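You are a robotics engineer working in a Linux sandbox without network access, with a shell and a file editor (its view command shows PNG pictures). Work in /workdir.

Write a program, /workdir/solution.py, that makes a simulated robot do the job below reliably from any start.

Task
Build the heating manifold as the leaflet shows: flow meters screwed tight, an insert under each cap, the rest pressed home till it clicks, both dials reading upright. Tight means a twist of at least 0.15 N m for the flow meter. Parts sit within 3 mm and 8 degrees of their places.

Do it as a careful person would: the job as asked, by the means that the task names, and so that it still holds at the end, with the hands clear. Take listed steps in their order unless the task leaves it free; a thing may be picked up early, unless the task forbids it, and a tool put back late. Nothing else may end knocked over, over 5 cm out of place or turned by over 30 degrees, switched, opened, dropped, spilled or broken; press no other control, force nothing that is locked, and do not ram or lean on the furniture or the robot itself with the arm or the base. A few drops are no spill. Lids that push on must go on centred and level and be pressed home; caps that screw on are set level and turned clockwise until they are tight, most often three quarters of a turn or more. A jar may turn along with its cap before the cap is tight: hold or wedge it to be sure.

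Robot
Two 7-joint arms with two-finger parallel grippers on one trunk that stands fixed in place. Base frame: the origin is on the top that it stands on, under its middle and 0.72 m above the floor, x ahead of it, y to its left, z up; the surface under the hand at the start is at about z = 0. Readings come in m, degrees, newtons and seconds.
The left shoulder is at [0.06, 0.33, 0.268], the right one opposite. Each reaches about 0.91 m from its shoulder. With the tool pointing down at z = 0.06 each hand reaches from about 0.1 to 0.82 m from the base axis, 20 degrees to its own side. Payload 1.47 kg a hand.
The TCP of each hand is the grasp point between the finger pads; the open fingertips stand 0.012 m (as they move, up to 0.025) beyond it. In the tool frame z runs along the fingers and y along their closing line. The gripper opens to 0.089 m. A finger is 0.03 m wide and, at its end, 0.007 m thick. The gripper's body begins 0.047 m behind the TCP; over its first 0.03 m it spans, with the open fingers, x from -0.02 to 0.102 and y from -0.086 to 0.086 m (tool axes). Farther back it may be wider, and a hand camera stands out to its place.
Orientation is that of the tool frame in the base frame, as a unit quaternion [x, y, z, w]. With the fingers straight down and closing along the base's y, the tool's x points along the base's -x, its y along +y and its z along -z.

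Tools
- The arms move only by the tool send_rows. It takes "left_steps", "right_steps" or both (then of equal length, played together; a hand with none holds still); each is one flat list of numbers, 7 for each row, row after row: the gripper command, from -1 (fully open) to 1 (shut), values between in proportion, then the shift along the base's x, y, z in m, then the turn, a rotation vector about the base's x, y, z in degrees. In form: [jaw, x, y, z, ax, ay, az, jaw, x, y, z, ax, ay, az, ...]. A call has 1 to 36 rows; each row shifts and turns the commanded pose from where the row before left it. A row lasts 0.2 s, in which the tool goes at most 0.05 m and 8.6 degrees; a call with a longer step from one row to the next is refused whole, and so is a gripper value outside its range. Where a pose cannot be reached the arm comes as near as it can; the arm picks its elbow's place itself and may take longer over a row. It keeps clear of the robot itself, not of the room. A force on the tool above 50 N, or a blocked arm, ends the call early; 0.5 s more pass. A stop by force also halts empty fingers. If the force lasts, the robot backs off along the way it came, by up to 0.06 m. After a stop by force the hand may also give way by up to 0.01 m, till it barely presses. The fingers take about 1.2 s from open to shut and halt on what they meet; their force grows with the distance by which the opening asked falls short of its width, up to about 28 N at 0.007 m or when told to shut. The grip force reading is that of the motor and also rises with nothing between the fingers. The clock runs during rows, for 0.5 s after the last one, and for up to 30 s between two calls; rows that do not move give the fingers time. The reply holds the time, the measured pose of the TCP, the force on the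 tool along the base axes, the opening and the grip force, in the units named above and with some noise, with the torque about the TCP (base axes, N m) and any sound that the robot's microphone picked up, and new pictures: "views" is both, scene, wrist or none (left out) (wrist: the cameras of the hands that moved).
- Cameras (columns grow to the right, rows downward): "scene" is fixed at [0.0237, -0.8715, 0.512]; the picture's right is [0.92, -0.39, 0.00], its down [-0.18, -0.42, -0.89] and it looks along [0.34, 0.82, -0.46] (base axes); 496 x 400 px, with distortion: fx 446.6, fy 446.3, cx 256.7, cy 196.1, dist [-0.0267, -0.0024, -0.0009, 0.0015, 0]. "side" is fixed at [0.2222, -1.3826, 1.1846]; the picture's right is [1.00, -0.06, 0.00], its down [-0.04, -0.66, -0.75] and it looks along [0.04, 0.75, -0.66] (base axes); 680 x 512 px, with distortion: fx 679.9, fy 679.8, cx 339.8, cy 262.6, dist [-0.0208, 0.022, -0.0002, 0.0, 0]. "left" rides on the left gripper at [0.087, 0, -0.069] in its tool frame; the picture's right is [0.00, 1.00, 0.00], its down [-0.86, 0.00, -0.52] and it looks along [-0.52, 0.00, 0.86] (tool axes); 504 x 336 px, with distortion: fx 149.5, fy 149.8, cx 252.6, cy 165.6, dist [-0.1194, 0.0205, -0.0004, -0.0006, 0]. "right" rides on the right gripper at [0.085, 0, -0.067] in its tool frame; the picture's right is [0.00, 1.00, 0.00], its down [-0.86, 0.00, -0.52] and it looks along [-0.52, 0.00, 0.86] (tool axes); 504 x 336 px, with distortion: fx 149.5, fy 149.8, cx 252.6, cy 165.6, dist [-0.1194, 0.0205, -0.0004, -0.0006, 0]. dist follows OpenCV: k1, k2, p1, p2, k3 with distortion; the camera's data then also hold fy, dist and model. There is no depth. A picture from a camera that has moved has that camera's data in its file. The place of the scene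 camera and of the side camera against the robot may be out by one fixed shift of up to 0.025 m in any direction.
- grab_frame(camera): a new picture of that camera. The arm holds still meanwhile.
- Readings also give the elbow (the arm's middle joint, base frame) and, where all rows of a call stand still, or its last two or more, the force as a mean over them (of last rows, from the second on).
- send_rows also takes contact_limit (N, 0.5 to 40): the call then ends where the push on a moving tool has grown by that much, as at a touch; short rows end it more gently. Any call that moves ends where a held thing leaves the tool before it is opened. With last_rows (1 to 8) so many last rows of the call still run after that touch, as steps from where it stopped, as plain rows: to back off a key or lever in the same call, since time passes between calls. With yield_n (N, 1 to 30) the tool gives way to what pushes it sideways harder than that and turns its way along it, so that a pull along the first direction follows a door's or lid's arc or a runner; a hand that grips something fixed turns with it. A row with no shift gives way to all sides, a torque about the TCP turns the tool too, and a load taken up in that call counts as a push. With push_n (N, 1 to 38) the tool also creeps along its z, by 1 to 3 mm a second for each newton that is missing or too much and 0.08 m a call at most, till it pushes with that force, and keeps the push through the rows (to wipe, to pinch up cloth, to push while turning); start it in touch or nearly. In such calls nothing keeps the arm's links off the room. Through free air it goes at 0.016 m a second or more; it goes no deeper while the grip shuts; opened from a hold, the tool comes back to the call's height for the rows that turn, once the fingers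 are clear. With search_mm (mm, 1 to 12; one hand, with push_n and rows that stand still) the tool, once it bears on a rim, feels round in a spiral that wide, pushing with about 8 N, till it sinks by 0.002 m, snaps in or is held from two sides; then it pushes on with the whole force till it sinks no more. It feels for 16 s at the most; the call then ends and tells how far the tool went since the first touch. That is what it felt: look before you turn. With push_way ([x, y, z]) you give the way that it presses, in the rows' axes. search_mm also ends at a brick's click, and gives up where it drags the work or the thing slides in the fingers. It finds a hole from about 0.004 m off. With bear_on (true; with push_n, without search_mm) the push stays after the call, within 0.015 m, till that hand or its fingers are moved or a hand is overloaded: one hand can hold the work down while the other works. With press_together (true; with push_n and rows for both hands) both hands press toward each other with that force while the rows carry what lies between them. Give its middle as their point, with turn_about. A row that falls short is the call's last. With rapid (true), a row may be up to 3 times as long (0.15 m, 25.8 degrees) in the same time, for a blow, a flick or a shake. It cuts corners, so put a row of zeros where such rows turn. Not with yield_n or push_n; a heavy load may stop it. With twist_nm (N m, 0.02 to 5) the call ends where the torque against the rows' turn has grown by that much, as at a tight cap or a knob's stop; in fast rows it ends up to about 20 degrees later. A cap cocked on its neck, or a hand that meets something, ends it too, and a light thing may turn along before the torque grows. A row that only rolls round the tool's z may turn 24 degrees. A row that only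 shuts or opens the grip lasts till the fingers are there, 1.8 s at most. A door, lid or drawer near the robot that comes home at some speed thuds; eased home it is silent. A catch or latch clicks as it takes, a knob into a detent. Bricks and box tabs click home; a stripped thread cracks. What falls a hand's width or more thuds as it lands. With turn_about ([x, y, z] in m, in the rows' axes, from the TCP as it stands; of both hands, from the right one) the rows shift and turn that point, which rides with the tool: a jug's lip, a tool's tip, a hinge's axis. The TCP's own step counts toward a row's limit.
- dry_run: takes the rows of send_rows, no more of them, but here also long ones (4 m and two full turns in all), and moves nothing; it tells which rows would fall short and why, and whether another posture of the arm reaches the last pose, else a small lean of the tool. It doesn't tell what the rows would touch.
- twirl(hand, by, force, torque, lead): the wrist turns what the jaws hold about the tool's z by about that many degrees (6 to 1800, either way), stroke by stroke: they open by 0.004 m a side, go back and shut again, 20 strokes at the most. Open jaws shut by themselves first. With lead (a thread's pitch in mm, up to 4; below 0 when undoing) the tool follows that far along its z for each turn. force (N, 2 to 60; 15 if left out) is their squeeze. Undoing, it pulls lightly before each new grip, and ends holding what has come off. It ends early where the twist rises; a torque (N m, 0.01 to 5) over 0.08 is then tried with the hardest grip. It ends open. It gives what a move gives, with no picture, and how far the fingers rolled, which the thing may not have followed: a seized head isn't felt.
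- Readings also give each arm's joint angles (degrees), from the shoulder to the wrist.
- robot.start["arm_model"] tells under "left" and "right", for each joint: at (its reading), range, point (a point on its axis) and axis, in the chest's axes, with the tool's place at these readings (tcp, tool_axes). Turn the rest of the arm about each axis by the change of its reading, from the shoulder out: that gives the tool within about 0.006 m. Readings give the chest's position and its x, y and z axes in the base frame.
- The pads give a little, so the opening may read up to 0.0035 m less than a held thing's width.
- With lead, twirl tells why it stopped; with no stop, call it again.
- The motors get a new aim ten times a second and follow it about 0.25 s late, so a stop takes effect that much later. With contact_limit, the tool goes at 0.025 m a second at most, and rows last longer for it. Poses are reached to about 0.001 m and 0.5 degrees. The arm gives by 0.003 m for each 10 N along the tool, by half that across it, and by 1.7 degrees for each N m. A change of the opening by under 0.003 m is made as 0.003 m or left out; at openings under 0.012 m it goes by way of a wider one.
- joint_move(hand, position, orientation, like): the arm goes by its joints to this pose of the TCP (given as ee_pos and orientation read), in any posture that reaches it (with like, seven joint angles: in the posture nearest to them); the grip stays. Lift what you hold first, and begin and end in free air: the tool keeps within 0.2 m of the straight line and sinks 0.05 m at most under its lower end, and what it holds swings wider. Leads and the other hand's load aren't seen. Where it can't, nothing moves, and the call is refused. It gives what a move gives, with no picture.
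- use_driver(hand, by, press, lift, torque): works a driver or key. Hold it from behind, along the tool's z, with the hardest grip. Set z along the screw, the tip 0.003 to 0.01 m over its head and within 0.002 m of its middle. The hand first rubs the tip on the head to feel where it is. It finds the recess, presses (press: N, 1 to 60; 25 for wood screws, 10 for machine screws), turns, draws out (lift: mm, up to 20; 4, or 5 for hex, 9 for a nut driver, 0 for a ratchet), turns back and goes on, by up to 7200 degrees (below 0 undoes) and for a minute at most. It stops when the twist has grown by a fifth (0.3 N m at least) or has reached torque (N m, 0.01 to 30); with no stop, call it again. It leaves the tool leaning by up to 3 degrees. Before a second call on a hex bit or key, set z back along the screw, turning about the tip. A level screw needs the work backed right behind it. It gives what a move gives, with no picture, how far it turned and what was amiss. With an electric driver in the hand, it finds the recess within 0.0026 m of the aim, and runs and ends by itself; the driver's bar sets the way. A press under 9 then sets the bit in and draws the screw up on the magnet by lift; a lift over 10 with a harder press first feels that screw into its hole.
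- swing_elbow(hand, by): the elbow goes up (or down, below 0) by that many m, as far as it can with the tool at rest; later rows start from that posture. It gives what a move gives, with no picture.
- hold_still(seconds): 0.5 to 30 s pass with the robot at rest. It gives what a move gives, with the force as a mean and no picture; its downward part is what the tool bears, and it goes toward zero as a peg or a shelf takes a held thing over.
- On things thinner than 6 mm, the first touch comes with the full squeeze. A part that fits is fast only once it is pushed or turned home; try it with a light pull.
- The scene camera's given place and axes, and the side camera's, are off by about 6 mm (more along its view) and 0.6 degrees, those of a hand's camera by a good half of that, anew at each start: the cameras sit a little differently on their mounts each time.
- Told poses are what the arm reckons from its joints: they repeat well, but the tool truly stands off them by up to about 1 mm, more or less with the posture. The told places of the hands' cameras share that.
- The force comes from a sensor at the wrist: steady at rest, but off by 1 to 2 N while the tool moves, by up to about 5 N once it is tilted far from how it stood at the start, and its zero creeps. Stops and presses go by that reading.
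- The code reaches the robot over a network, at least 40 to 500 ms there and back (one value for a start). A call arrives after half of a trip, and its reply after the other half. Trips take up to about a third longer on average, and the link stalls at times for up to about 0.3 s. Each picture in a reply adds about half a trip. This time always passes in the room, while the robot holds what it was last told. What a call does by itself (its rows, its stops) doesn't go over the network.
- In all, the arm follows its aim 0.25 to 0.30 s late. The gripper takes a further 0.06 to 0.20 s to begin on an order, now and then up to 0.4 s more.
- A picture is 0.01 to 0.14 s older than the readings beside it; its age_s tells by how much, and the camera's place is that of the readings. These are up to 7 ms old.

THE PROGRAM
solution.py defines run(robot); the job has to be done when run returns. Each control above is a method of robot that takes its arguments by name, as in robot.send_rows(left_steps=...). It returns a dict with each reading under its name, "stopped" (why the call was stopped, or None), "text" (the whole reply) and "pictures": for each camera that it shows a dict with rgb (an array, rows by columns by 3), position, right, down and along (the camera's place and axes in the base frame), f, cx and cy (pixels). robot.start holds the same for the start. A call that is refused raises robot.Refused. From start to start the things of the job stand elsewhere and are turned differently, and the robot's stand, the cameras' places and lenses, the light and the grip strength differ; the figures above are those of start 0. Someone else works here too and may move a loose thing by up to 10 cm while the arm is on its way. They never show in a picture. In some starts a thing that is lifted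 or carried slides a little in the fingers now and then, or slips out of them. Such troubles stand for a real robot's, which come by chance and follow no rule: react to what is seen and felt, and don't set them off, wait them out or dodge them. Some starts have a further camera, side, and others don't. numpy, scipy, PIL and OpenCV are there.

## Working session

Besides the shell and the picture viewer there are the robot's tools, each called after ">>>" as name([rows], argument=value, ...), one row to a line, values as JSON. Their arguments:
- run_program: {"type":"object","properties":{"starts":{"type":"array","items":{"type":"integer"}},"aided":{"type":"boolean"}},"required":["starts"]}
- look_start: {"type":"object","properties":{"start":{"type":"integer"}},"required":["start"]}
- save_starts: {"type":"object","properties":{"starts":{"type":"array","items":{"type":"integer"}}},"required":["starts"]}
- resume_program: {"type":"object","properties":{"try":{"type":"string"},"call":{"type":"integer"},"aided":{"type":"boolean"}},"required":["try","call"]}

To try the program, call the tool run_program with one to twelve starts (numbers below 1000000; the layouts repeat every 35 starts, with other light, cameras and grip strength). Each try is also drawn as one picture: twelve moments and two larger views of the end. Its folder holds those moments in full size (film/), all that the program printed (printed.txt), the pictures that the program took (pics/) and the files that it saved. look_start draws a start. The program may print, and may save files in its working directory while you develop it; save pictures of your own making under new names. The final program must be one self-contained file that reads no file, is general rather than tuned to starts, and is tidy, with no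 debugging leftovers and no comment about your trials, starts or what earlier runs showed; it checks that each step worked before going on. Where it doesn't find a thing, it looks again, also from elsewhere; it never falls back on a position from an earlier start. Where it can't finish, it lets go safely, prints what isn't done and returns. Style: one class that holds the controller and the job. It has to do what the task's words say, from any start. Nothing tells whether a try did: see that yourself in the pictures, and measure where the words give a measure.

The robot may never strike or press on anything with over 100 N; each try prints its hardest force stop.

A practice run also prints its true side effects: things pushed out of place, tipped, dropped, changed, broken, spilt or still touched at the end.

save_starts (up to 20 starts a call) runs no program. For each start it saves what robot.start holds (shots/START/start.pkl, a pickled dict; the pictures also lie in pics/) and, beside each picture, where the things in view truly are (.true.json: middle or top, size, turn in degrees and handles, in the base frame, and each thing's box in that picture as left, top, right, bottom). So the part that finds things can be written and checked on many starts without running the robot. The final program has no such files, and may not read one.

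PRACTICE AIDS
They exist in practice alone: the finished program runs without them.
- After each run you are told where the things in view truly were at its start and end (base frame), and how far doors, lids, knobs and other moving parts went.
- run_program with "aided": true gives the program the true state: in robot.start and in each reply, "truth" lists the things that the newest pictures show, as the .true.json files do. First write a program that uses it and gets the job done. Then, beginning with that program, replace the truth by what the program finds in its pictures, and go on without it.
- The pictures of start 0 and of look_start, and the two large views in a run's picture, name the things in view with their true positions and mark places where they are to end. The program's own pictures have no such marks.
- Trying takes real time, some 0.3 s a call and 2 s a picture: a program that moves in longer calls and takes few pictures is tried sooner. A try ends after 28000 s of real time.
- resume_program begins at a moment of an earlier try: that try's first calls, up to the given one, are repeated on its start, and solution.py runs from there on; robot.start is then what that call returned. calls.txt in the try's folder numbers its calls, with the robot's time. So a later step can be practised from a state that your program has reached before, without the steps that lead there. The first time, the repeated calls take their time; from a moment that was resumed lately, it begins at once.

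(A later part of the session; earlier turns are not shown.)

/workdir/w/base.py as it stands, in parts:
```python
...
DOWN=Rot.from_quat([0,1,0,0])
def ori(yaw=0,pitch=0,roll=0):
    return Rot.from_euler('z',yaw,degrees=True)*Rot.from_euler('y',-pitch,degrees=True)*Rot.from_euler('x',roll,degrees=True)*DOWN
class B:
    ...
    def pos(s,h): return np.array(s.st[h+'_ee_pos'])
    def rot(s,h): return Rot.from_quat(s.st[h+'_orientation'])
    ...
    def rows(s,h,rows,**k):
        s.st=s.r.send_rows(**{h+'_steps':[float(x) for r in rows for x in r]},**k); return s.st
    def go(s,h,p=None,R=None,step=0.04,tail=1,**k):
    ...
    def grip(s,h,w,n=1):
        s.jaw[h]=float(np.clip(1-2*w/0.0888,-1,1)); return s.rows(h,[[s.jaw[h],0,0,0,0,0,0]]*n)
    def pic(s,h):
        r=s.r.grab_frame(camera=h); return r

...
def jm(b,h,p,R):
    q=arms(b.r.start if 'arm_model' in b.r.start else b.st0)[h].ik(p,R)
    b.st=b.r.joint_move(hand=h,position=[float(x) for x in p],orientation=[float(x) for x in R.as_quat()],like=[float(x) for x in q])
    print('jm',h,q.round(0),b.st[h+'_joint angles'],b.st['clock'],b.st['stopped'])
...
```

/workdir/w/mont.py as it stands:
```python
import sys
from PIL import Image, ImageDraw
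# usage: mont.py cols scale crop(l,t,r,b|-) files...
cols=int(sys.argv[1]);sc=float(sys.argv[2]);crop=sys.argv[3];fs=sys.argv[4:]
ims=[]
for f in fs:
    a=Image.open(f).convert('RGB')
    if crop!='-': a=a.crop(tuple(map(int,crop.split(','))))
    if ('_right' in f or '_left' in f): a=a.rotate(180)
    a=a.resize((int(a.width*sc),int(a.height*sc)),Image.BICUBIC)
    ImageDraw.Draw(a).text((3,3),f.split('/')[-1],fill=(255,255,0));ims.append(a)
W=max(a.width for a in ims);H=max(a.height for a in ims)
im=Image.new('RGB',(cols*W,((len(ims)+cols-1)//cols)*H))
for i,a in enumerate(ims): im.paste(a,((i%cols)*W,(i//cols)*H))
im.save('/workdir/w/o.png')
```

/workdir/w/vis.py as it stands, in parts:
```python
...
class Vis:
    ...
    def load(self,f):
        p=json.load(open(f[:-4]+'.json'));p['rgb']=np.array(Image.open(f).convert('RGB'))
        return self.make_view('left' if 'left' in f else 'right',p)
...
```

View /workdir/start0/pics/000_side.png

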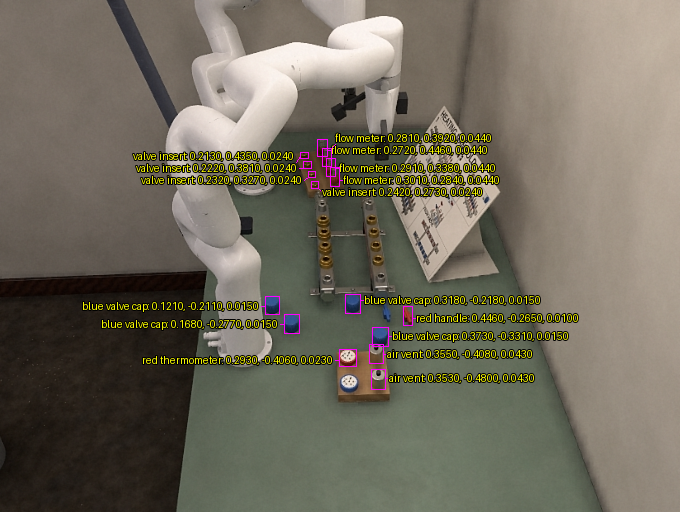

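```bash
cd /workdir; sed -n '/^def run/,$p' solution.py; ls runs; python3 -c "
import pickle
t=pickle.load(open('w/truth.pkl','rb'))
for x in t[0]: print(x)
print(pickle.load(open('w/par0.pkl','rb')))
"; cat shots/0/pics/*side*.true.json | head -60
```

```text
def run(robot):
    b=B(robot);h='right';a=arms(robot.start)[h]
    az=-20
    def P(r,z): return [0.06+r*np.cos(np.radians(az)),-0.33+r*np.sin(np.radians(az)),z]
    jm(b,h,P(0.35,0.25),ori(az+180))
    for q5 in (160,-160):
      for r in (0.26,0.18,0.14,0.12,0.10):
        for yaw in (180,90,-90) if r<0.15 else (90,):
            R=ori(az+yaw);q=ik2(a,P(r,0.11),R,0,q5,fix=4)
            print('--',q5,r,yaw,None if q is None else q.round(0))
            if q is None or abs(q[6])>174: continue
            try:
                b.st=robot.joint_move(hand=h,position=P(r,0.11),orientation=[float(x) for x in R.as_quat()],like=[float(x) for x in q])
            except robot.Refused as e:
                print('refused',str(e)[:200]); continue
            print(b.st['clock'],b.st['right_joint angles'],b.st['stopped'])
            t=robot.dry_run(right_steps=[-1,0,0,-0.08,0,0,0])['text']; print(t[:250])
            if 'every' in t:
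                b.go(h,P(r,0.03),R,step=0.015); print('  err',((b.pos(h)-P(r,0.03))*1000).round(1),(b.rot(h)*R.inv()).as_rotvec(degrees=True).round(1),b.st['clock'],b.st['right_joint angles'],b.st['stopped'])
                if r==0.12 and yaw==90: b.pic('scene')
                b.go(h,P(r,0.11))
      jm(b,h,P(0.35,0.25),ori(az+180))
003_start12
004_start0
005_start0
006_start0
007_start15
{'name': 'valve insert', 'centre': [0.213, 0.435, 0.024], 'size': [0.022, 0.022, 0.035], 'yaw': -80.0, 'tilt': 0, 'foot_top_z': [0.006, 0.041], 'box': [344, 60, 356, 73]}
{'name': 'valve insert', 'centre': [0.222, 0.381, 0.024], 'size': [0.022, 0.022, 0.035], 'yaw': -80.0, 'tilt': 0, 'foot_top_z': [0.006, 0.041], 'box': [321, 64, 334, 75]}
{'name': 'valve insert', 'centre': [0.232, 0.327, 0.024], 'size': [0.022, 0.022, 0.035], 'yaw': -80.0, 'tilt': 0, 'foot_top_z': [0.006, 0.041], 'box': [299, 67, 311, 79]}
{'name': 'valve insert', 'centre': [0.242, 0.273, 0.024], 'size': [0.022, 0.022, 0.035], 'yaw': -80.0, 'tilt': 0, 'foot_top_z': [0.006, 0.041], 'box': [276, 71, 287, 82]}
{'name': 'flow meter', 'centre': [0.272, 0.446, 0.044], 'size': [0.027, 0.027, 0.064], 'yaw': -80.0, 'tilt': 0, 'foot_top_z': [0.012, 0.076], 'box': [342, 86, 362, 101]}
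{'name': 'blue valve cap', 'centre': [0.121, -0.211, 0.015], 'size': [0.035, 0.035, 0.03], 'yaw': -55.0, 'tilt': 0, 'foot_top_z': [0.0, 0.03], 'box': [41, 4, 85, 39]}
{'name': 'flow meter', 'centre': [0.281, 0.392, 0.044], 'size': [0.027, 0.027, 0.064], 'yaw': -80.0, 'tilt': 0, 'foot_top_z': [0.012, 0.076], 'box': [321, 90, 339, 103]}
{'name': 'blue valve cap', 'centre': [0.168, -0.277, 0.015], 'size': [0.035, 0.035, 0.03], 'yaw': -72.0, 'tilt': 0, 'foot_top_z': [0.0, 0.03], 'box': [32, 38, 72, 63]}
{'name': 'flow meter', 'centre': [0.291, 0.338, 0.044], 'size': [0.027, 0.027, 0.064], 'yaw': -80.0, 'tilt': 0, 'foot_top_z': [0.012, 0.076], 'box': [301, 93, 315, 106]}
{'name': 'blue valve cap', 'centre': [0.373, -0.331, 0.015], 'size': [0.035, 0.035, 0.03], 'yaw': -66.0, 'tilt': 0, 'foot_top_z': [0.0, 0.03], 'box': [76, 128, 95, 142]}
{'name': 'flow meter', 'centre': [0.301, 0.284, 0.044], 'size': [0.027, 0.027, 0.064], 'yaw': -80.0, 'tilt': 0, 'foot_top_z': [0.012, 0.076], 'box': [279, 97, 292, 110]}
{'name': 'blue valve cap', 'centre': [0.318, -0.218, 0.015], 'size': [0.035, 0.035, 0.03], 'yaw': -97.0, 'tilt': 0, 'foot_top_z': [0.0, 0.03], 'box': [97, 108, 117, 123]}
{'name': 'air vent', 'centre': [0.355, -0.408, 0.043], 'size': [0.029, 0.029, 0.057], 'yaw': -92.0, 'tilt': 0, 'foot_top_z': [0.014, 0.071], 'box': [35, 126, 62, 139]}
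{'name': 'red thermometer', 'centre': [0.293, -0.406, 0.023], 'size': [0.04, 0.04, 0.034], 'yaw': -92.0, 'tilt': 0, 'foot_top_z': [0.006, 0.04], 'box': [21, 101, 50, 118]}
{'name': 'red handle', 'centre': [0.446, -0.265, 0.01], 'size': [0.056, 0.016, 0.02], 'yaw': -82.0, 'tilt': 0, 'foot_top_z': [0.0, 0.02], 'box': [105, 151, 121, 157]}
{'name': 'air vent', 'centre': [0.353, -0.48, 0.043], 'size': [0.029, 0.029, 0.057], 'yaw': -92.0, 'tilt': 0, 'foot_top_z': [0.014, 0.071], 'box': [2, 125, 36, 139]}
{'x': np.float64(0.32391284370291723), 'y': np.float64(-0.043174470439822074), 'yaw': np.float64(2.7179984516470717e-05), 'gap': np.float64(0.13007935968261253), 'pitch': np.float64(0.05497359883815531), 'zb': np.float64(0.06303803725071933), 'zf': np.float64(0.07634775400883469), 'zn': np.float64(0.08235963923886205), 'zs': np.float64(0.07476108420738442), 'rf': np.float64(0.013385933158373256), 'rn': np.float64(0.013400081216699245), 'rs': np.float64(0.016904344644864934), 'ys': np.float64(0.20744184225545845), 'sx': np.float64(0.0023268677072042507), 'sy': np.float64(0.0038871803569137686), 's0': np.float64(0.08205662514541061), 's1': np.float64(0.04073618277176961), 'left0': np.float64(0.0013599527566344344), 'left1': np.float64(-0.0027815793213455194), 'left2': np.float64(-0.00032102378549514737), 'left3': np.float64(0.004735232722827474), 'left4': np.float64(-0.0011111850437910908), 'left5': np.float64(-0.004630711703179666), 'right0': np.float64(-0.0006472293299193025), 'right1': np.float64(-0.0006526150938070284), 'right2': np.float64(-0.0102897763150261), 'right3': np.float64(-0.001800499406911528), 'right4': np.float64(0.0033736130761607116), 'right5': np.float64(-0.0025644629995406273)}
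{"time_s": 0.0, "things": [{"name": "valve insert", "centre": [0.213, 0.435, 0.024], "size": [0.022, 0.022, 0.035], "yaw": -80.0, "tilt": 0, "foot_top_z": [0.006, 0.041], "box": [300, 152, 308, 158]}, {"name": "valve insert", "centre": [0.222, 0.381, 0.024], "size": [0.022, 0.022, 0.035], "yaw": -80.0, "tilt": 0, "foot_top_z": [0.006, 0.041], "box": [303, 161, 311, 168]}, {"name": "valve insert", "centre": [0.232, 0.327, 0.024], "size": [0.022, 0.022, 0.035], "yaw": -80.0, "tilt": 0, "foot_top_z": [0.006, 0.041], "box": [308, 171, 315, 177]}, {"name": "valve insert", "centre": [0.242, 0.273, 0.024], "size": [0.022, 0.022, 0.035], "yaw": -80.0, "tilt": 0, "foot_top_z": [0.006, 0.041], "box": [311, 181, 318, 188]}, {"name": "flow meter", "centre": [0.272, 0.446, 0.044], "size": [0.027, 0.027, 0.064], "yaw": -80.0, "tilt": 0, "foot_top_z": [0.012, 0.076], "box": [317, 139, 327, 156]}, {"name": "blue valve cap", "centre": [0.121, -0.211, 0.015], "size": [0.035, 0.035, 0.03], "yaw": -55.0, "tilt": 0, "foot_top_z": [0.0, 0.03], "box": [265, 296, 279, 314]}, {"name": "flow meter", "centre": [0.281, 0.392, 0.044], "size": [0.027, 0.027, 0.064], "yaw": -80.0, "tilt": 0, "foot_top_z": [0.012, 0.076], "box": [322, 148, 331, 166]}, {"name": "blue valve cap", "centre": [0.168, -0.277, 0.015], "size": [0.035, 0.035, 0.03], "yaw": -72.0, "tilt": 0, "foot_top_z": [0.0, 0.03], "box": [284, 314, 299, 333]}, {"name": "flow meter", "centre": [0.291, 0.338, 0.044], "size": [0.027, 0.027, 0.064], "yaw": -80.0, "tilt": 0, "foot_top_z": [0.012, 0.076], "box": [326, 158, 335, 176]}, {"name": "blue valve cap", "centre": [0.373, -0.331, 0.015], "size": [0.035, 0.035, 0.03], "yaw": -66.0, "tilt": 0, "foot_top_z": [0.0, 0.03], "box": [372, 327, 388, 346]}, {"name": "flow meter", "centre": [0.301, 0.284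, 0.044], "size": [0.027, 0.027, 0.064], "yaw": -80.0, "tilt": 0, "foot_top_z": [0.012, 0.076], "box": [330, 167, 339, 186]}, {"name": "blue valve cap", "centre": [0.318, -0.218, 0.015], "size": [0.035, 0.035, 0.03], "yaw": -97.0, "tilt": 0, "foot_top_z": [0.0, 0.03], "box": [345, 294, 360, 313]}, {"name": "air vent", "centre": [0.355, -0.408, 0.043], "size": [0.029, 0.029, 0.057], "yaw": -92.0, "tilt": 0, "foot_top_z": [0.014, 0.071], "box": [369, 344, 383, 363]}, {"name": "red thermometer", "centre": [0.293, -0.406, 0.023], "size": [0.04, 0.04, 0.034], "yaw": -92.0, "tilt": 0, "foot_top_z": [0.006, 0.04], "box": [339, 349, 356, 366]}, {"name": "red handle", "centre": [0.446, -0.265, 0.01], "size": [0.056, 0.016, 0.02], "yaw": -82.0, "tilt": 0, "foot_top_z": [0.0, 0.02], "box": [403, 306, 412, 325]}, {"name": "air vent", "centre": [0.353, -0.48, 0.043], "size": [0.029, 0.029, 0.057], "yaw": -92.0, "tilt": 0, "foot_top_z": [0.014, 0.071], "box": [371, 369, 385, 389]}]}
```

```bash
cd /workdir; for r in runs/*; do echo $r; wc -l $r/calls.txt; done; cat w/fit2.py; cat w/fit3.py
```

```text
runs/003_start12
runs/004_start0
57 runs/004_start0/calls.txt
runs/005_start0
76 runs/005_start0/calls.txt
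runs/006_start0
85 runs/006_start0/calls.txt
runs/007_start15
27 runs/007_start15/calls.txt
from vis import *
V=Vis()
fs=[f for f in sorted(glob.glob('../runs/005_start0/pics/*.png')) if int(f.split('/')[-1][:3])>=47]
fs+=[f'../runs/004_start0/pics/0{n}_right.png' for n in (27,29,32,34,37,39,42,44,49,54)]
views=[V.load(f) for f in fs]
par=dict(x=0.32,y=-0.044,yaw=0,gap=0.13,pitch=0.055,zb=0.057,zf=0.068,zn=0.074,zs=0.066,rf=0.0135,rn=0.0135,rs=0.017,ys=0.21,sx=0.003,sy=0.005,s0=0.073,s1=0.083)
for h in ('left','right'):
    for k in range(6): par[f'{h}{k}']=0
def build(p):
    for h in ('left','right'): V.mount[h]=np.array([p[f'{h}{k}'] for k in range(6)],float)
    S=[]
    for i in range(4):
        y=(i-1.5)*p['pitch']
        S+=[V.disc('brass',p['rf'],p['zb'],p['zf'],p['gap']/2,y),V.disc('brass',p['rs'],p['zb'],p['zs'],-p['gap']/2,y),V.disc('brass',p['rn'],p['zs'],p['zn'],-p['gap']/2,y)]
    for s in (-1,1): S.append(V.box('brass',[s*p['gap']/2-p['sx'],s*p['gap']/2+p['sx']],[p['ys']-p['sy'],p['ys']+p['sy']],[p['s0'],p['s1']]))
    return S,(np.array([p['x'],p['y'],0]),rz(p['yaw']))
prior=lambda p:[p[f'{h}{k}']/(0.003 if k<3 else 0.007) for h in ('left','right') for k in range(6)]
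jobs=[(v,build) for v in views]
shapefit(V,jobs,par,['x','y','yaw']+[k for k in par if k[:4] in('left','righ')],(7,5,4,3),prior)
shapefit(V,jobs,par,list(par),prior=prior)
pickle.dump(par,open('par0.pkl','wb'))
S,pose=build(par)
sheet([V.draw(views[i],[(S,pose)],sc=1.9)[160:] for i in (2,6,10,12,15,16)],2)
from vis import *
V=Vis();p0=pickle.load(open('par0.pkl','rb'))
for h in V.mount: V.mount[h]=np.array([p0[f'{h}{k}'] for k in range(6)])
L=lambda r,n:V.load(glob.glob(f'../runs/{r:03d}_*/pics/{n:03d}_*.png')[0])
I=np.eye(3);ims=[]
def job(name,vs,par,mk,fixed=(),lim=185):
    par.setdefault('yaw',0);par.setdefault('z',0)
    def build(p): return mk(p),(np.array([p['x'],p['y'],p['z']]),rz(p['yaw']))
    vs=[L(*v) for v in vs]
    for v in vs:v.limit=lim
    print(name);shapefit(V,[(v,build) for v in vs],par,['x','y'],(4,3))
    shapefit(V,[(v,build) for v in vs],par,[k for k in par if k not in fixed+('z',)],(2,1.5,1.5,1.5))
    S,pose=build(par)
    for v in vs[:4]: ims.append(V.draw(v,[(S,pose)],pose[0]+[0,0,0.02],30,4))
job('cap',[(4,49),(4,34),(4,54),(5,54),(5,89),(5,74)],dict(x=.318,y=-.218,r=.0175,h=.03),lambda p:[V.disc('blue',p['r'],0,p['h'])],('yaw',))
job('handle',[(4,49),(4,34),(4,64),(5,57),(5,89),(4,16)],dict(x=.446,y=-.265,yaw=np.radians(8),hx=.008,hy=.01,h1=.012,bx=.0035,by=.028,b0=.01,b1=.02),lambda p:[V.box('red',[-p['hx'],p['hx']],[-p['hy'],p['hy']],[0,p['h1']]),V.box('red',[-p['bx'],p['bx']],[-p['by'],p['by']],[p['b0'],p['b1']])])
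job('meter',[(4,27),(4,44),(5,47),(5,67),(4,71),(6,70),(6,92)],dict(x=.301,y=.284,z=.012,r=.0135,c0=.018,c1=.036),lambda p:[V.disc('red',p['r'],p['c0'],p['c1']),V.disc(None,.007,.036,.064)],('yaw',),215)
job('insert',[(4,44),(5,47),(5,67),(4,71),(6,70),(6,92),(6,95)],dict(x=.242,y=.273,z=.006,r=.011,c0=.018,c1=.029),lambda p:[V.disc('gilt',p['r'],p['c0'],p['c1'])],('yaw',),215)
job('dial',[(4,59),(4,64),(5,54),(4,37),(4,49)],dict(x=.293,y=-.406,z=.006,r=.02,c0=.019,c1=.034),lambda p:[V.disc('red',p['r'],p['c0'],p['c1'])],('yaw',))
job('face',[(4,59),(4,64),(5,54),(4,37)],dict(x=.293,y=-.406,z=.006,r=.017,c1=.034),lambda p:[V.disc('white',p['r'],p['c1']-1e-4,p['c1'])],('yaw',))
job('dialb',[(4,59),(4,64)],dict(x=.291,y=-.478,z=.006,r=.02,c0=.019,c1=.034),lambda p:[V.disc('blue',p['r'],p['c0'],p['c1'])],('yaw','c0','c1'))
job('vent',[(4,59),(4,64),(4,49),(5,57)],dict(x=.355,y=-.408,z=.014,r=.005,c0=.05,c1=.057),lambda p:[V.disc('black',p['r'],p['c0'],p['c1'])],('yaw',),200)
sheet(ims,8)wc: runs/003_start12/calls.txt: No such file or directory
```

```bash
cd /workdir; cat >> w/base.py <<'EOF'
def say(b,h,tag):
    st=b.st
    extra=[(k,v) for k,v in st.items() if not k.startswith(('left_','right_','chest','head')) and k not in('text','pictures','clock','stopped','truth','arm_model')]
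    print(tag,'t',st['clock'],'p',st[h+'_ee_pos'],'yaw',round(float((b.rot(h)*DOWN.inv()).as_euler('zyx',degrees=True)[0]),1),'F',st[h+'_wrist_force'],'T',st[h+'_torque'],'w',st[h+'_gripper_width'],st[h+'_grasp_force'],'stop',st['stopped'],extra)
EOF
cat w/base.py > solution.py; cat >> solution.py <<'EOF'
def run(robot):
    b=B(robot);h='left'
    X,Y=0.3239,-0.0432
    jm(b,'right',[0.40,-0.40,0.45],ori(180))
    R=ori(100)
    jm(b,h,[0.3015,0.2835,0.17],R)
    b.grip(h,0.045)
    b.go(h,[0.3015,0.2835,0.055],R,step=0.03);say(b,h,'down')
    b.grip(h,0,2);say(b,h,'shut')
    b.go(h,[0.3015,0.2835,0.17],R,step=0.03);say(b,h,'up')
    R=ori(90)
    P=[X+0.065,Y+0.0825]
    jm(b,h,[*P,0.17],R)
    b.go(h,[*P,0.128],R,tail=2);say(b,h,'above')
    b.pic(h)
    b.go(h,[*P,0.10],R,step=0.003,contact_limit=5);say(b,h,'touch');print(b.st['text'])
    b.rows(h,[[1,0,0,0,0,0,0]]*10,push_n=8);say(b,h,'push')
    b.pic(h)
    for i in range(4):
        b.st=robot.twirl(hand=h,by=360,force=20,torque=0.2,lead=1.5);say(b,h,'twirl');print(b.st['text'])
        b.pic(h)
EOF
```

```text
(no output)
```

>>> run_program(starts=[0])

```text
start 0: the program ran to its end; ended at 135 s after 20 calls; force stops 0; side effects: none; picture: runs/008_start0/film.png
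truly, at the start (base frame, m): valve insert middle [0.213, 0.435, 0.024], turned -80.0 degrees; valve insert middle [0.222, 0.381, 0.024], turned -80.0 degrees; valve insert middle [0.232, 0.327, 0.024], turned -80.0 degrees; valve insert middle [0.242, 0.273, 0.024], turned -80.0 degrees; flow meter middle [0.272, 0.446, 0.044], turned -80.0 degrees; blue valve cap middle [0.121, -0.211, 0.015], turned -55.0 degrees; flow meter middle [0.281, 0.392, 0.044], turned -80.0 degrees; blue valve cap middle [0.168, -0.277, 0.015], turned -72.0 degrees; flow meter middle [0.291, 0.338, 0.044], turned -80.0 degrees; blue valve cap middle [0.373, -0.331, 0.015], turned -66.0 degrees; flow meter middle [0.301, 0.284, 0.044], turned -80.0 degrees; blue valve cap middle [0.318, -0.218, 0.015], turned -97.0 degrees; air vent middle [0.355, -0.408, 0.043], turned -92.0 degrees; red thermometer middle [0.293, -0.406, 0.023], turned -92.0 degrees; red handle middle [0.446, -0.265, 0.01], turned -82.0 degrees; air vent middle [0.353, -0.48, 0.043], turned -92.0 degrees
truly, at the end (base frame, m): valve insert middle [0.213, 0.435, 0.024], turned -80.0 degrees; valve insert middle [0.222, 0.381, 0.024], turned -80.0 degrees; valve insert middle [0.232, 0.327, 0.024], turned -80.0 degrees; valve insert middle [0.242, 0.273, 0.024], turned -80.0 degrees; flow meter middle [0.272, 0.446, 0.044], turned -80.0 degrees; blue valve cap middle [0.121, -0.211, 0.015], turned -55.0 degrees; flow meter middle [0.281, 0.392, 0.044], turned -80.0 degrees; blue valve cap middle [0.168, -0.277, 0.015], turned -72.0 degrees; flow meter middle [0.291, 0.338, 0.044], turned -80.0 degrees; blue valve cap middle [0.373, -0.331, 0.015], turned -66.0 degrees; flow meter middle [0.388, 0.04, 0.097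], turned 179.0 degrees; blue valve cap middle [0.318, -0.218, 0.015], turned -97.0 degrees; air vent middle [0.355, -0.408, 0.043], turned -92.0 degrees; red thermometer middle [0.293, -0.406, 0.023], turned -92.0 degrees; red handle middle [0.446, -0.265, 0.01], turned -82.0 degrees; air vent middle [0.353, -0.48, 0.043], turned -92.0 degrees
ion: [1.0, 0.0, 0.0, 0.0]
right_wrist_force: [-0.3, 0.2, 0.5]
right_mean force: [-0.2, 0.21, 0.36]
right_torque: [-0.03, -0.04, 0.0]
right_gripper_width: 0.0888
right_grasp_force: 0.0
right_joint angles: [-9.5, -20.4, -1.5, 100.5, -0.5, 99.9, -11.0]
right_elbow: [0.0069, -0.3229, 0.561]
chest position: [-0.0001, 0.0001, 0.268]
chest axes: [[1.0, 0.0, 0.0], [0.0, 1.0, 0.0], [0.0, 0.0, 1.0]]
fingers rolled: 360.0
strokes: 4
twirl t 117.2 p [0.3885, 0.0405, 0.11] yaw 90.0 F [0.1, 0.4, 0.4] T [-0.07, 0.0, 0.0] w 0.0408 0.1 stop None [('fingers rolled', 360.0), ('strokes', 4)]
clock: 117.2
left_ee_pos: [0.3885, 0.0405, 0.11]
left_orientation: [-0.707, 0.707, 0.002, -0.009]
left_wrist_force: [0.1, 0.4, 0.4]
left_mean force: [0.11, 0.3, 0.38]
left_torque: [-0.07, 0.0, 0.0]
left_gripper_width: 0.0408
left_grasp_force: 0.1
left_joint angles: [22.3, 4.5, 18.8, 133.0, -0.8, 43.1, -48.4]
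left_elbow: [0.1209, 0.2869, 0.5561]
right_ee_pos: [0.3999, -0.3997, 0.4496]
right_orientation: [1.0, 0.0, 0.0, 0.0]
right_wrist_force: [-0.3, 0.1, 0.6]
right_mean force: [-0.3, 0.2, 0.55]
right_torque: [-0.02, -0.03, 0.0]
right_gripper_width: 0.0888
right_grasp_force: 0.1
right_joint angles: [-9.5, -20.4, -1.5, 100.5, -0.5, 99.9, -11.0]
right_elbow: [0.0069, -0.3229, 0.561]
chest position: [-0.0001, 0.0001, 0.268]
chest axes: [[1.0, 0.0, 0.0], [0.0, 1.0, 0.0], [0.0, 0.0, 1.0]]
fingers rolled: 360.0
strokes: 4
twirl t 133.7 p [0.3885, 0.0405, 0.1095] yaw -3.9 F [0.3, 0.4, 0.2] T [-0.07, 0.03, 0.0] w 0.0408 0.0 stop the twist at the wrist rose to the torque asked for [('fingers rolled', 62.0), ('strokes', 3)]
clock: 133.7
left_ee_pos: [0.3885, 0.0405, 0.1095]
left_orientation: [0.034, 0.999, -0.002, -0.007]
left_wrist_force: [0.3, 0.4, 0.2]
left_mean force: [0.36, 0.49, 0.25]
left_torque: [-0.07, 0.03, 0.0]
left_gripper_width: 0.0408
left_grasp_force: 0.0
left_joint angles: [17.7, 4.8, 23.5, 133.0, -1.7, 43.1, -141.5]
left_elbow: [0.1229, 0.2881, 0.5559]
right_ee_pos: [0.3999, -0.3997, 0.4496]
right_orientation: [1.0, 0.0, 0.0, 0.0]
right_wrist_force: [-0.3, 0.1, 0.7]
right_mean force: [-0.29, 0.18, 0.64]
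right_torque: [-0.02, -0.04, 0.0]
right_gripper_width: 0.0888
right_grasp_force: 0.2
right_joint angles: [-9.5, -20.4, -1.5, 100.5, -0.5, 99.9, -11.0]
right_elbow: [0.0069, -0.3229, 0.561]
chest position: [-0.0001, 0.0001, 0.268]
chest axes: [[1.0, 0.0, 0.0], [0.0, 1.0, 0.0], [0.0, 0.0, 1.0]]
fingers rolled: 62.0
strokes: 3
stopped: the twist at the wrist rose to the torque asked for
```

```bash
cd /workdir; cat $(ls -d runs/* | tail -1)/printed.txt
```

```text
jm right [-12. -20.   0. 100.   0. 100. -12.] [-9.6, -20.4, -1.5, 100.5, -0.5, 99.9, -10.9] 3.6 None
jm left [ 11. -44.   0. 163.  -0.  61. -69.] [11.6, -44.4, -1.0, 163.2, -0.5, 61.2, -68.7] 6.1 None
down t 10.1 p [0.3015, 0.2839, 0.0548] yaw 100.1 F [0.2, 0.2, -0.1] T [-0.02, 0.03, -0.01] w 0.0451 0.1 stop None [("left joints allow a turn about the tool's z of", [150.0, -240.0])]
shut t 12.1 p [0.3019, 0.2835, 0.0553] yaw 100.1 F [0.2, -0.1, 0.1] T [0.0, 0.04, -0.01] w 0.0269 28.2 stop None [("left joints allow a turn about the tool's z of", [150.0, -240.0])]
up t 14.1 p [0.3016, 0.2835, 0.1697] yaw 100.1 F [0.2, 0.1, -0.6] T [-0.01, 0.03, -0.01] w 0.0269 28.1 stop None [("left joints allow a turn about the tool's z of", [170.0, -280.0])]
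jm left [ 41.  -2.   0. 129.  -0.  53. -49.] [38.1, -1.8, 3.5, 129.1, 0.0, 52.6, -48.5] 16.3 None
above t 18.2 p [0.3888, 0.0395, 0.1282] yaw 90.0 F [0.3, 0.1, -0.7] T [-0.02, 0.04, 0.0] w 0.0269 27.4 stop None [("left joints allow a turn about the tool's z of", [120.0, -220.0])]
touch t 20.8 p [0.3888, 0.0394, 0.1184] yaw 90.0 F [0.0, 0.8, -0.2] T [-0.03, 0.08, 0.0] w 0.0269 28.0 stop stopped in row 5 (left hand): the force on the tool changed by as much as was asked; the commanded pose now lies on the row's line, as far along as the tool got [("left joints allow a turn about the tool's z of", [120.0, -220.0]), ('stopped in row 5 (left hand)', "the force on the tool changed by as much as was asked; the commanded pose now lies on the row's line, as far along as the tool got")]
clock: 20.8
left_ee_pos: [0.3888, 0.0394, 0.1184]
left_orientation: [0.707, -0.707, 0.0, -0.001]
left_wrist_force: [0.0, 0.8, -0.2]
left_torque: [-0.03, 0.08, 0.0]
left_gripper_width: 0.0269
left_grasp_force: 28.0
left_joint angles: [37.7, 3.3, 3.8, 132.7, -0.5, 44.1, -48.1]
left_elbow: [0.1119, 0.2851, 0.5581]
right_ee_pos: [0.3999, -0.3998, 0.4496]
right_orientation: [1.0, 0.0, 0.0, 0.0]
right_wrist_force: [-0.1, 0.2, 0.2]
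right_torque: [-0.02, 0.0, 0.0]
right_gripper_width: 0.0888
right_grasp_force: 0.1
right_joint angles: [-9.5, -20.4, -1.5, 100.5, -0.5, 99.9, -11.0]
right_elbow: [0.0079, -0.323, 0.561]
left joints allow a turn about the tool's z of: [120.0, -220.0]
chest position: [-0.0001, 0.0001, 0.268]
chest axes: [[1.0, 0.0, 0.0], [0.0, 1.0, 0.0], [0.0, 0.0, 1.0]]
stopped in row 5 (left hand): the force on the tool changed by as much as was asked; the commanded pose now lies on the row's line, as far along as the tool got
push t 23.8 p [0.3887, 0.0394, 0.1182] yaw 90.0 F [-2.7, 3.3, 6.1] T [0.01, 0.15, 0.0] w 0.0269 27.6 stop None [("left joints allow a turn about the tool's z of", [120.0, -220.0])]
twirl t 54.1 p [0.3881, 0.0404, 0.1125] yaw 89.9 F [0.1, 0.1, 0.1] T [-0.01, 0.01, 0.0] w 0.0408 0.2 stop None [('fingers rolled', 360.0), ('strokes', 4)]
clock: 54.1
left_ee_pos: [0.3881, 0.0404, 0.1125]
left_orientation: [-0.707, 0.708, 0.001, -0.004]
left_wrist_force: [0.1, 0.1, 0.1]
left_mean force: [0.24, 0.2, 0.03]
left_torque: [-0.01, 0.01, 0.0]
left_gripper_width: 0.0408
left_grasp_force: 0.2
left_joint angles: [29.5, 3.8, 11.8, 133.2, -0.4, 43.1, -48.6]
left_elbow: [0.1159, 0.2859, 0.5569]
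right_ee_pos: [0.3999, -0.3997, 0.4496]
right_orientation: [1.0, 0.0, 0.0, 0.0]
right_wrist_force: [-0.2, 0.0, 0.2]
right_mean force: [-0.16, 0.05, 0.22]
right_torque: [0.0, -0.02, 0.0]
right_gripper_width: 0.0888
right_grasp_force: 0.0
right_joint angles: [-9.5, -20.4, -1.5, 100.5, -0.5, 99.9, -11.0]
right_elbow: [0.0069, -0.3229, 0.561]
chest position: [-0.0001, 0.0001, 0.268]
chest axes: [[1.0, 0.0, 0.0], [0.0, 1.0, 0.0], [0.0, 0.0, 1.0]]
fingers rolled: 360.0
strokes: 4
twirl t 85.0 p [0.3887, 0.0401, 0.1112] yaw 90.0 F [0.2, 0.3, 0.3] T [-0.05, 0.01, 0.0] w 0.0408 0.1 stop None [('fingers rolled', 360.0), ('strokes', 4)]
clock: 85.0
left_ee_pos: [0.3887, 0.0401, 0.1112]
left_orientation: [0.707, -0.707, -0.004, 0.008]
left_wrist_force: [0.2, 0.3, 0.3]
left_mean force: [0.15, 0.29, 0.19]
left_torque: [-0.05, 0.01, 0.0]
left_gripper_width: 0.0408
left_grasp_force: 0.1
left_joint angles: [25.1, 4.4, 16.1, 132.7, -0.4, 43.5, -48.6]
left_elbow: [0.12, 0.2861, 0.5561]
right_ee_pos: [0.3999, -0.3997, 0.4496]
right_orientation: [1.0, 0.0, 0.0, 0.0]
right_wrist_force: [-0.3, 0.2, 0.5]
right_mean force: [-0.2, 0.21, 0.36]
right_torque: [-0.03, -0.04, 0.0]
right_gripper_width: 0.0888
right_grasp_force: 0.0
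right_joint angles: [-9.5, -20.4, -1.5, 100.5, -0.5, 99.9, -11.0]
right_elbow: [0.0069, -0.3229, 0.561]
chest position: [-0.0001, 0.0001, 0.268]
chest axes: [[1.0, 0.0, 0.0], [0.0, 1.0, 0.0], [0.0, 0.0, 1.0]]
fingers rolled: 360.0
strokes: 4
twirl t 117.2 p [0.3885, 0.0405, 0.11] yaw 90.0 F [0.1, 0.4, 0.4] T [-0.07, 0.0, 0.0] w 0.0408 0.1 stop None [('fingers rolled', 360.0), ('strokes', 4)]
clock: 117.2
left_ee_pos: [0.3885, 0.0405, 0.11]
left_orientation: [-0.707, 0.707, 0.002, -0.009]
left_wrist_force: [0.1, 0.4, 0.4]
left_mean force: [0.11, 0.3, 0.38]
left_torque: [-0.07, 0.0, 0.0]
left_gripper_width: 0.0408
left_grasp_force: 0.1
left_joint angles: [22.3, 4.5, 18.8, 133.0, -0.8, 43.1, -48.4]
left_elbow: [0.1209, 0.2869, 0.5561]
right_ee_pos: [0.3999, -0.3997, 0.4496]
right_orientation: [1.0, 0.0, 0.0, 0.0]
right_wrist_force: [-0.3, 0.1, 0.6]
right_mean force: [-0.3, 0.2, 0.55]
right_torque: [-0.02, -0.03, 0.0]
right_gripper_width: 0.0888
right_grasp_force: 0.1
right_joint angles: [-9.5, -20.4, -1.5, 100.5, -0.5, 99.9, -11.0]
right_elbow: [0.0069, -0.3229, 0.561]
chest position: [-0.0001, 0.0001, 0.268]
chest axes: [[1.0, 0.0, 0.0], [0.0, 1.0, 0.0], [0.0, 0.0, 1.0]]
fingers rolled: 360.0
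strokes: 4
twirl t 133.7 p [0.3885, 0.0405, 0.1095] yaw -3.9 F [0.3, 0.4, 0.2] T [-0.07, 0.03, 0.0] w 0.0408 0.0 stop the twist at the wrist rose to the torque asked for [('fingers rolled', 62.0), ('strokes', 3)]
clock: 133.7
left_ee_pos: [0.3885, 0.0405, 0.1095]
left_orientation: [0.034, 0.999, -0.002, -0.007]
left_wrist_force: [0.3, 0.4, 0.2]
left_mean force: [0.36, 0.49, 0.25]
left_torque: [-0.07, 0.03, 0.0]
left_gripper_width: 0.0408
left_grasp_force: 0.0
left_joint angles: [17.7, 4.8, 23.5, 133.0, -1.7, 43.1, -141.5]
left_elbow: [0.1229, 0.2881, 0.5559]
right_ee_pos: [0.3999, -0.3997, 0.4496]
right_orientation: [1.0, 0.0, 0.0, 0.0]
right_wrist_force: [-0.3, 0.1, 0.7]
right_mean force: [-0.29, 0.18, 0.64]
right_torque: [-0.02, -0.04, 0.0]
right_gripper_width: 0.0888
right_grasp_force: 0.2
right_joint angles: [-9.5, -20.4, -1.5, 100.5, -0.5, 99.9, -11.0]
right_elbow: [0.0069, -0.3229, 0.561]
chest position: [-0.0001, 0.0001, 0.268]
chest axes: [[1.0, 0.0, 0.0], [0.0, 1.0, 0.0], [0.0, 0.0, 1.0]]
fingers rolled: 62.0
strokes: 3
stopped: the twist at the wrist rose to the torque asked for
```

```bash
cd /workdir; ls runs/008_start0 runs/008_start0/pics; cat runs/008_start0/calls.txt | cut -c1-200; cd w; python3 mont.py 2 3 152,130,352,290 ../runs/008_start0/pics/*left.png; ls -la --time-style=full-iso ../runs/008_start0 ../runs/008_start0/pics ../solution.py
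```

```text
runs/008_start0:
calls.txt
film
film.png
pics
printed.txt
solution.py

runs/008_start0/pics:
000_left.json
000_left.png
000_right.json
000_right.png
000_scene.json
000_scene.png
000_side.json
000_side.png
012_left.json
012_left.png
016_left.json
016_left.png
019_left.json
019_left.png
022_left.json
022_left.png
025_left.json
025_left.png
028_left.json
028_left.png
1 3.6 s joint_move
2 6.1 s joint_move
3 8.1 s send_rows
4 10.1 s send_rows
5 12.1 s send_rows
6 14.1 s send_rows
7 16.3 s joint_move
8 18.2 s send_rows
9 18.6 s grab_frame
10 20.8 s send_rows
11 23.8 s send_rows
12 24.3 s grab_frame
13 54.1 s twirl
14 54.5 s grab_frame
15 85.0 s twirl
16 85.6 s grab_frame
17 117.2 s twirl
18 117.6 s grab_frame
19 133.7 s twirl
20 134.1 s grab_frame
-rw-r--r-- 1 agent agent 5337 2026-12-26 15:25:24.317215728 +0000 ../solution.py

../runs/008_start0:
total 1100
drwxr-xr-x 4 agent agent    4096 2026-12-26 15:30:17.930495185 +0000 .
drwxr-xr-x 8 agent agent    4096 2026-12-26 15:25:55.938482660 +0000 ..
-rw-r--r-- 1 agent agent     385 1970-01-01 00:00:00.000000000 +0000 calls.txt
drwxr-xr-x 2 agent agent    4096 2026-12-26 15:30:17.918495184 +0000 film
-rw-r--r-- 1 agent agent 1086669 1970-01-01 00:00:00.000000000 +0000 film.png
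drwxr-xr-x 2 agent agent    4096 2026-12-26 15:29:49.957785192 +0000 pics
-rw-r--r-- 1 agent agent    6705 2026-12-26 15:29:47.418614859 +0000 printed.txt
-rw-r--r-- 1 agent agent    5337 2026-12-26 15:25:55.941159311 +0000 solution.py

../runs/008_start0/pics:
total 2924
drwxr-xr-x 2 agent agent   4096 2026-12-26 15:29:49.957785192 +0000 .
drwxr-xr-x 4 agent agent   4096 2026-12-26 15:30:17.930495185 +0000 ..
-rw-r--r-- 1 agent agent    276 1970-01-01 00:00:00.000000000 +0000 000_left.json
-rw-r--r-- 1 agent agent 266970 1970-01-01 00:00:00.000000000 +0000 000_left.png
-rw-r--r-- 1 agent agent    276 1970-01-01 00:00:00.000000000 +0000 000_right.json
-rw-r--r-- 1 agent agent 213300 1970-01-01 00:00:00.000000000 +0000 000_right.png
-rw-r--r-- 1 agent agent    278 1970-01-01 00:00:00.000000000 +0000 000_scene.json
-rw-r--r-- 1 agent agent 307560 1970-01-01 00:00:00.000000000 +0000 000_scene.png
-rw-r--r-- 1 agent agent    274 1970-01-01 00:00:00.000000000 +0000 000_side.json
-rw-r--r-- 1 agent agent 448184 1970-01-01 00:00:00.000000000 +0000 000_side.png
-rw-r--r-- 1 agent agent    276 1970-01-01 00:00:00.000000000 +0000 012_left.json
-rw-r--r-- 1 agent agent 281796 1970-01-01 00:00:00.000000000 +0000 012_left.png
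-rw-r--r-- 1 agent agent    278 1970-01-01 00:00:00.000000000 +0000 016_left.json
-rw-r--r-- 1 agent agent 280890 1970-01-01 00:00:00.000000000 +0000 016_left.png
-rw-r--r-- 1 agent agent    277 1970-01-01 00:00:00.000000000 +0000 019_left.json
-rw-r--r-- 1 agent agent 283526 1970-01-01 00:00:00.000000000 +0000 019_left.png
-rw-r--r-- 1 agent agent    277 1970-01-01 00:00:00.000000000 +0000 022_left.json
-rw-r--r-- 1 agent agent 282677 1970-01-01 00:00:00.000000000 +0000 022_left.png
-rw-r--r-- 1 agent agent    279 1970-01-01 00:00:00.000000000 +0000 025_left.json
-rw-r--r-- 1 agent agent 282453 1970-01-01 00:00:00.000000000 +0000 025_left.png
-rw-r--r-- 1 agent agent    279 1970-01-01 00:00:00.000000000 +0000 028_left.json
-rw-r--r-- 1 agent agent 270583 1970-01-01 00:00:00.000000000 +0000 028_left.png
```

View /workdir/w/o.png

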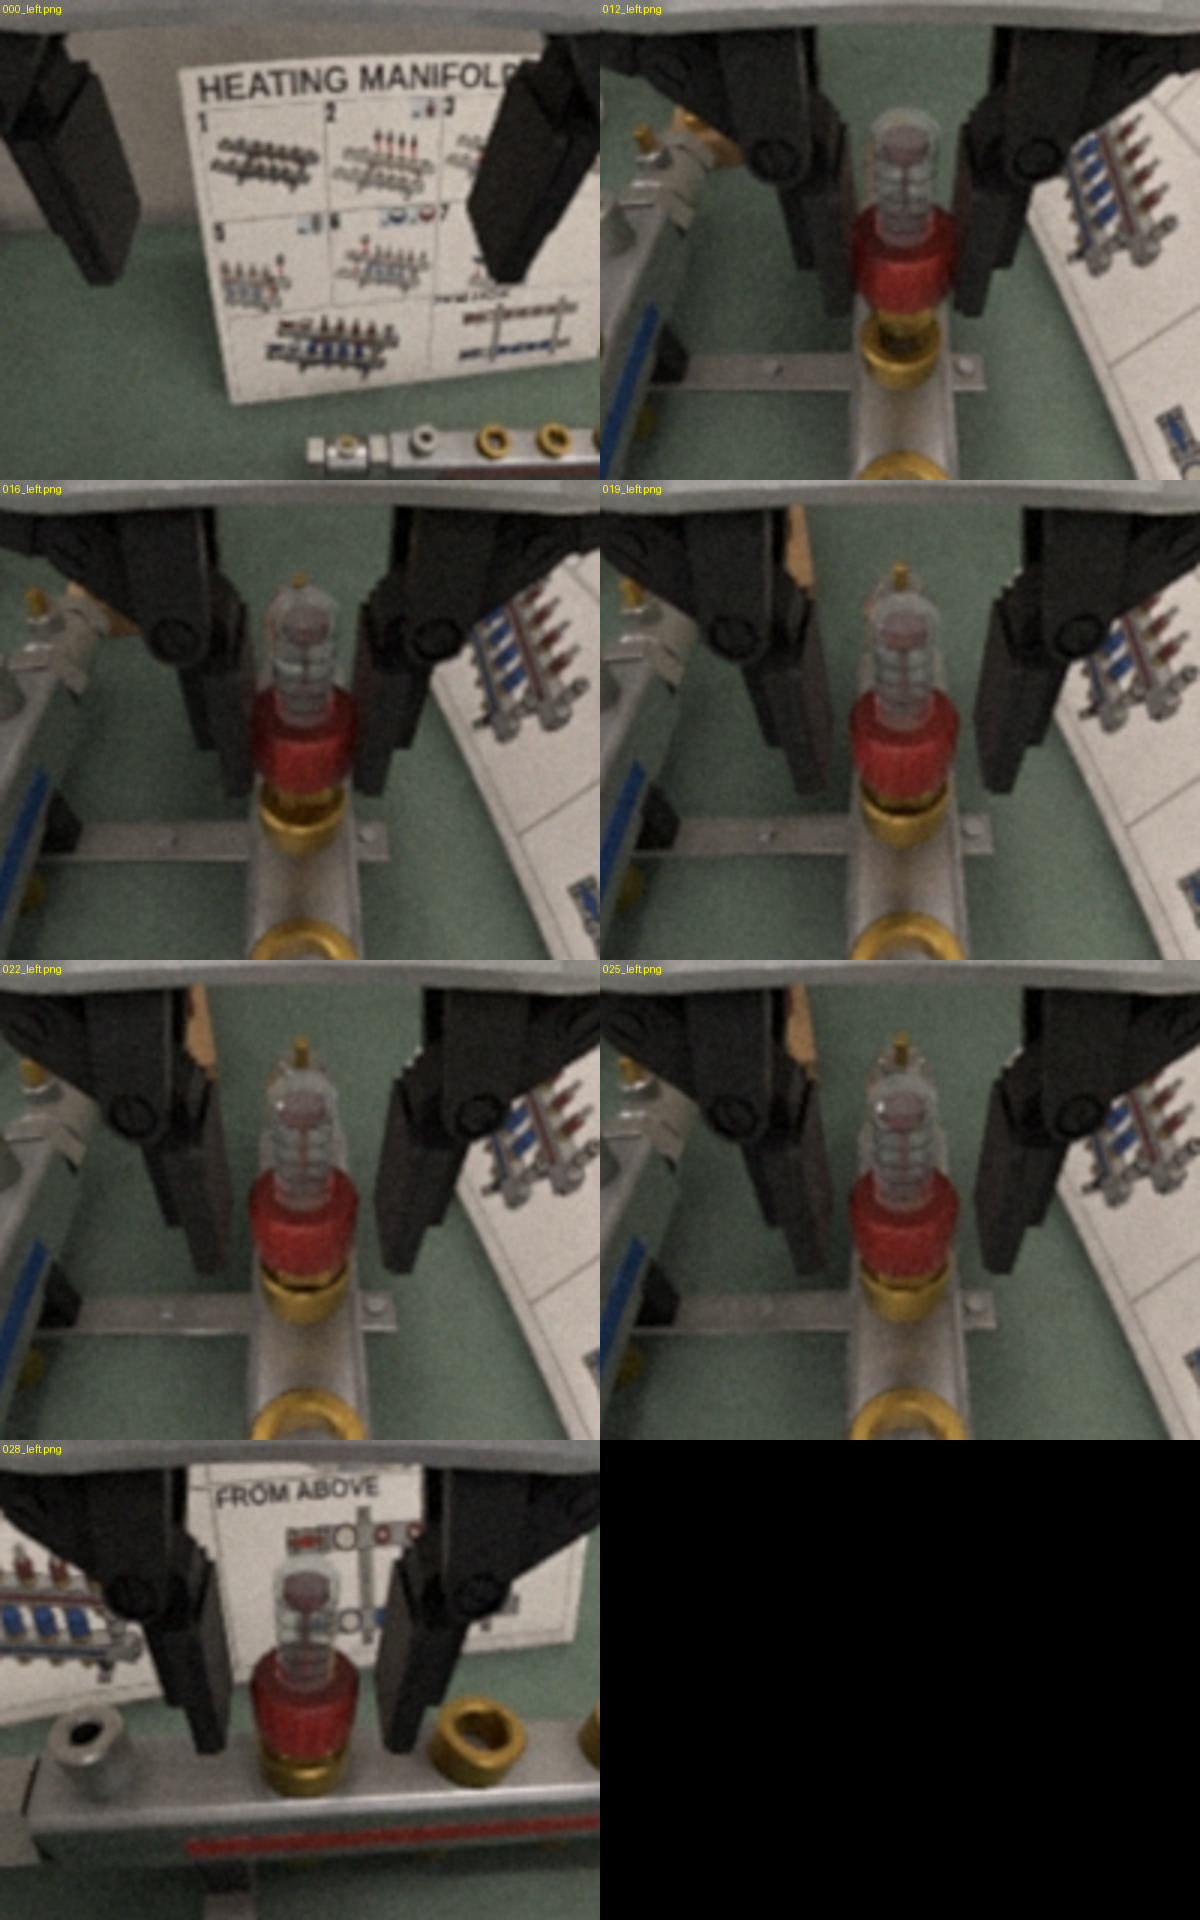

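```bash
cd /workdir; cat >> w/base.py <<'EOF'
T0=time.time()
_say=say
def say(b,h,tag):
    st=b.st
    extra=[(k,v) for k,v in st.items() if not k.startswith(('left','right','chest','head','stopped')) and k not in('text','pictures','clock','truth','arm_model')]
    print(tag,'real',round(time.time()-T0),'t',st['clock'],'p',st[h+'_ee_pos'],'yaw',round(float((b.rot(h)*DOWN.inv()).as_euler('zyx',degrees=True)[0]),1),'F',st[h+'_wrist_force'],'T',st[h+'_torque'],'w',st[h+'_gripper_width'],st[h+'_grasp_force'],'stop',str(st['stopped'])[:150],extra)
def fetch(b,h,xy,z,yaw,w):
    R=ori(yaw);jm(b,h,[*xy,0.17],R)
    b.jaw[h]=1-2*w/0.0888
    b.go(h,[*xy,z],R,step=0.02);b.grip(h,0,1);say(b,h,'shut')
    b.go(h,[*xy,0.18],R,step=0.04,tail=0)
def press(b,h,xy,z,yaw,w,**k):
    R=ori(yaw);jm(b,h,[*xy,0.18],R)
    b.go(h,[*xy,z],R,tail=1);say(b,h,'above');b.pic(h)
    b.rows(h,[[1,0,0,0,0,0,0]]*k.pop('n',3),**k);say(b,h,'press');b.pic(h)
    b.grip(h,w);say(b,h,'open');b.go(h,[*xy,0.19],R,step=0.04,tail=0)
EOF
cat w/base.py > solution.py; cat >> solution.py <<'EOF'
def run(robot):
    b=B(robot);X,Y=0.3235,-0.0422
    print(time.time())
    jm(b,'right',[0.40,-0.40,0.45],ori(180))
    h='left'
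    fetch(b,h,[0.2425,0.2735],0.0515,100,0.04)
    press(b,h,[X-0.065,Y+0.0825],0.132,90,0.04,push_n=30,search_mm=3)
    jm(b,'left',[0.40,0.35,0.45],ori(180))
    h='right'
    fetch(b,h,[0.3735,-0.331],0.0335,-100,0.055)
    press(b,h,[X-0.065,Y+0.0825],0.137,-90,0.05,push_n=30,search_mm=3)
    fetch(b,h,[0.3555,-0.408],0.0625,-92,0.045)
    press(b,h,[X+0.065,Y-0.145],0.129,-90,0.045,push_n=30,search_mm=3)
    fetch(b,h,[0.2935,-0.406],0.0515,-92,0.052)
    press(b,h,[X+0.065,Y+0.145],0.134,-90,0.052,push_n=30,search_mm=3)
    fetch(b,h,[0.4465,-0.265],0.028,-82,0.035)
    press(b,h,[X+0.065,Y+0.2075],0.113,-90,0.035,push_n=30,search_mm=3)
    b.go(h,b.pos(h)+[0,-0.05,0]);b.pic(h)
    print(time.time())
EOF
```

```text
(no output)
```

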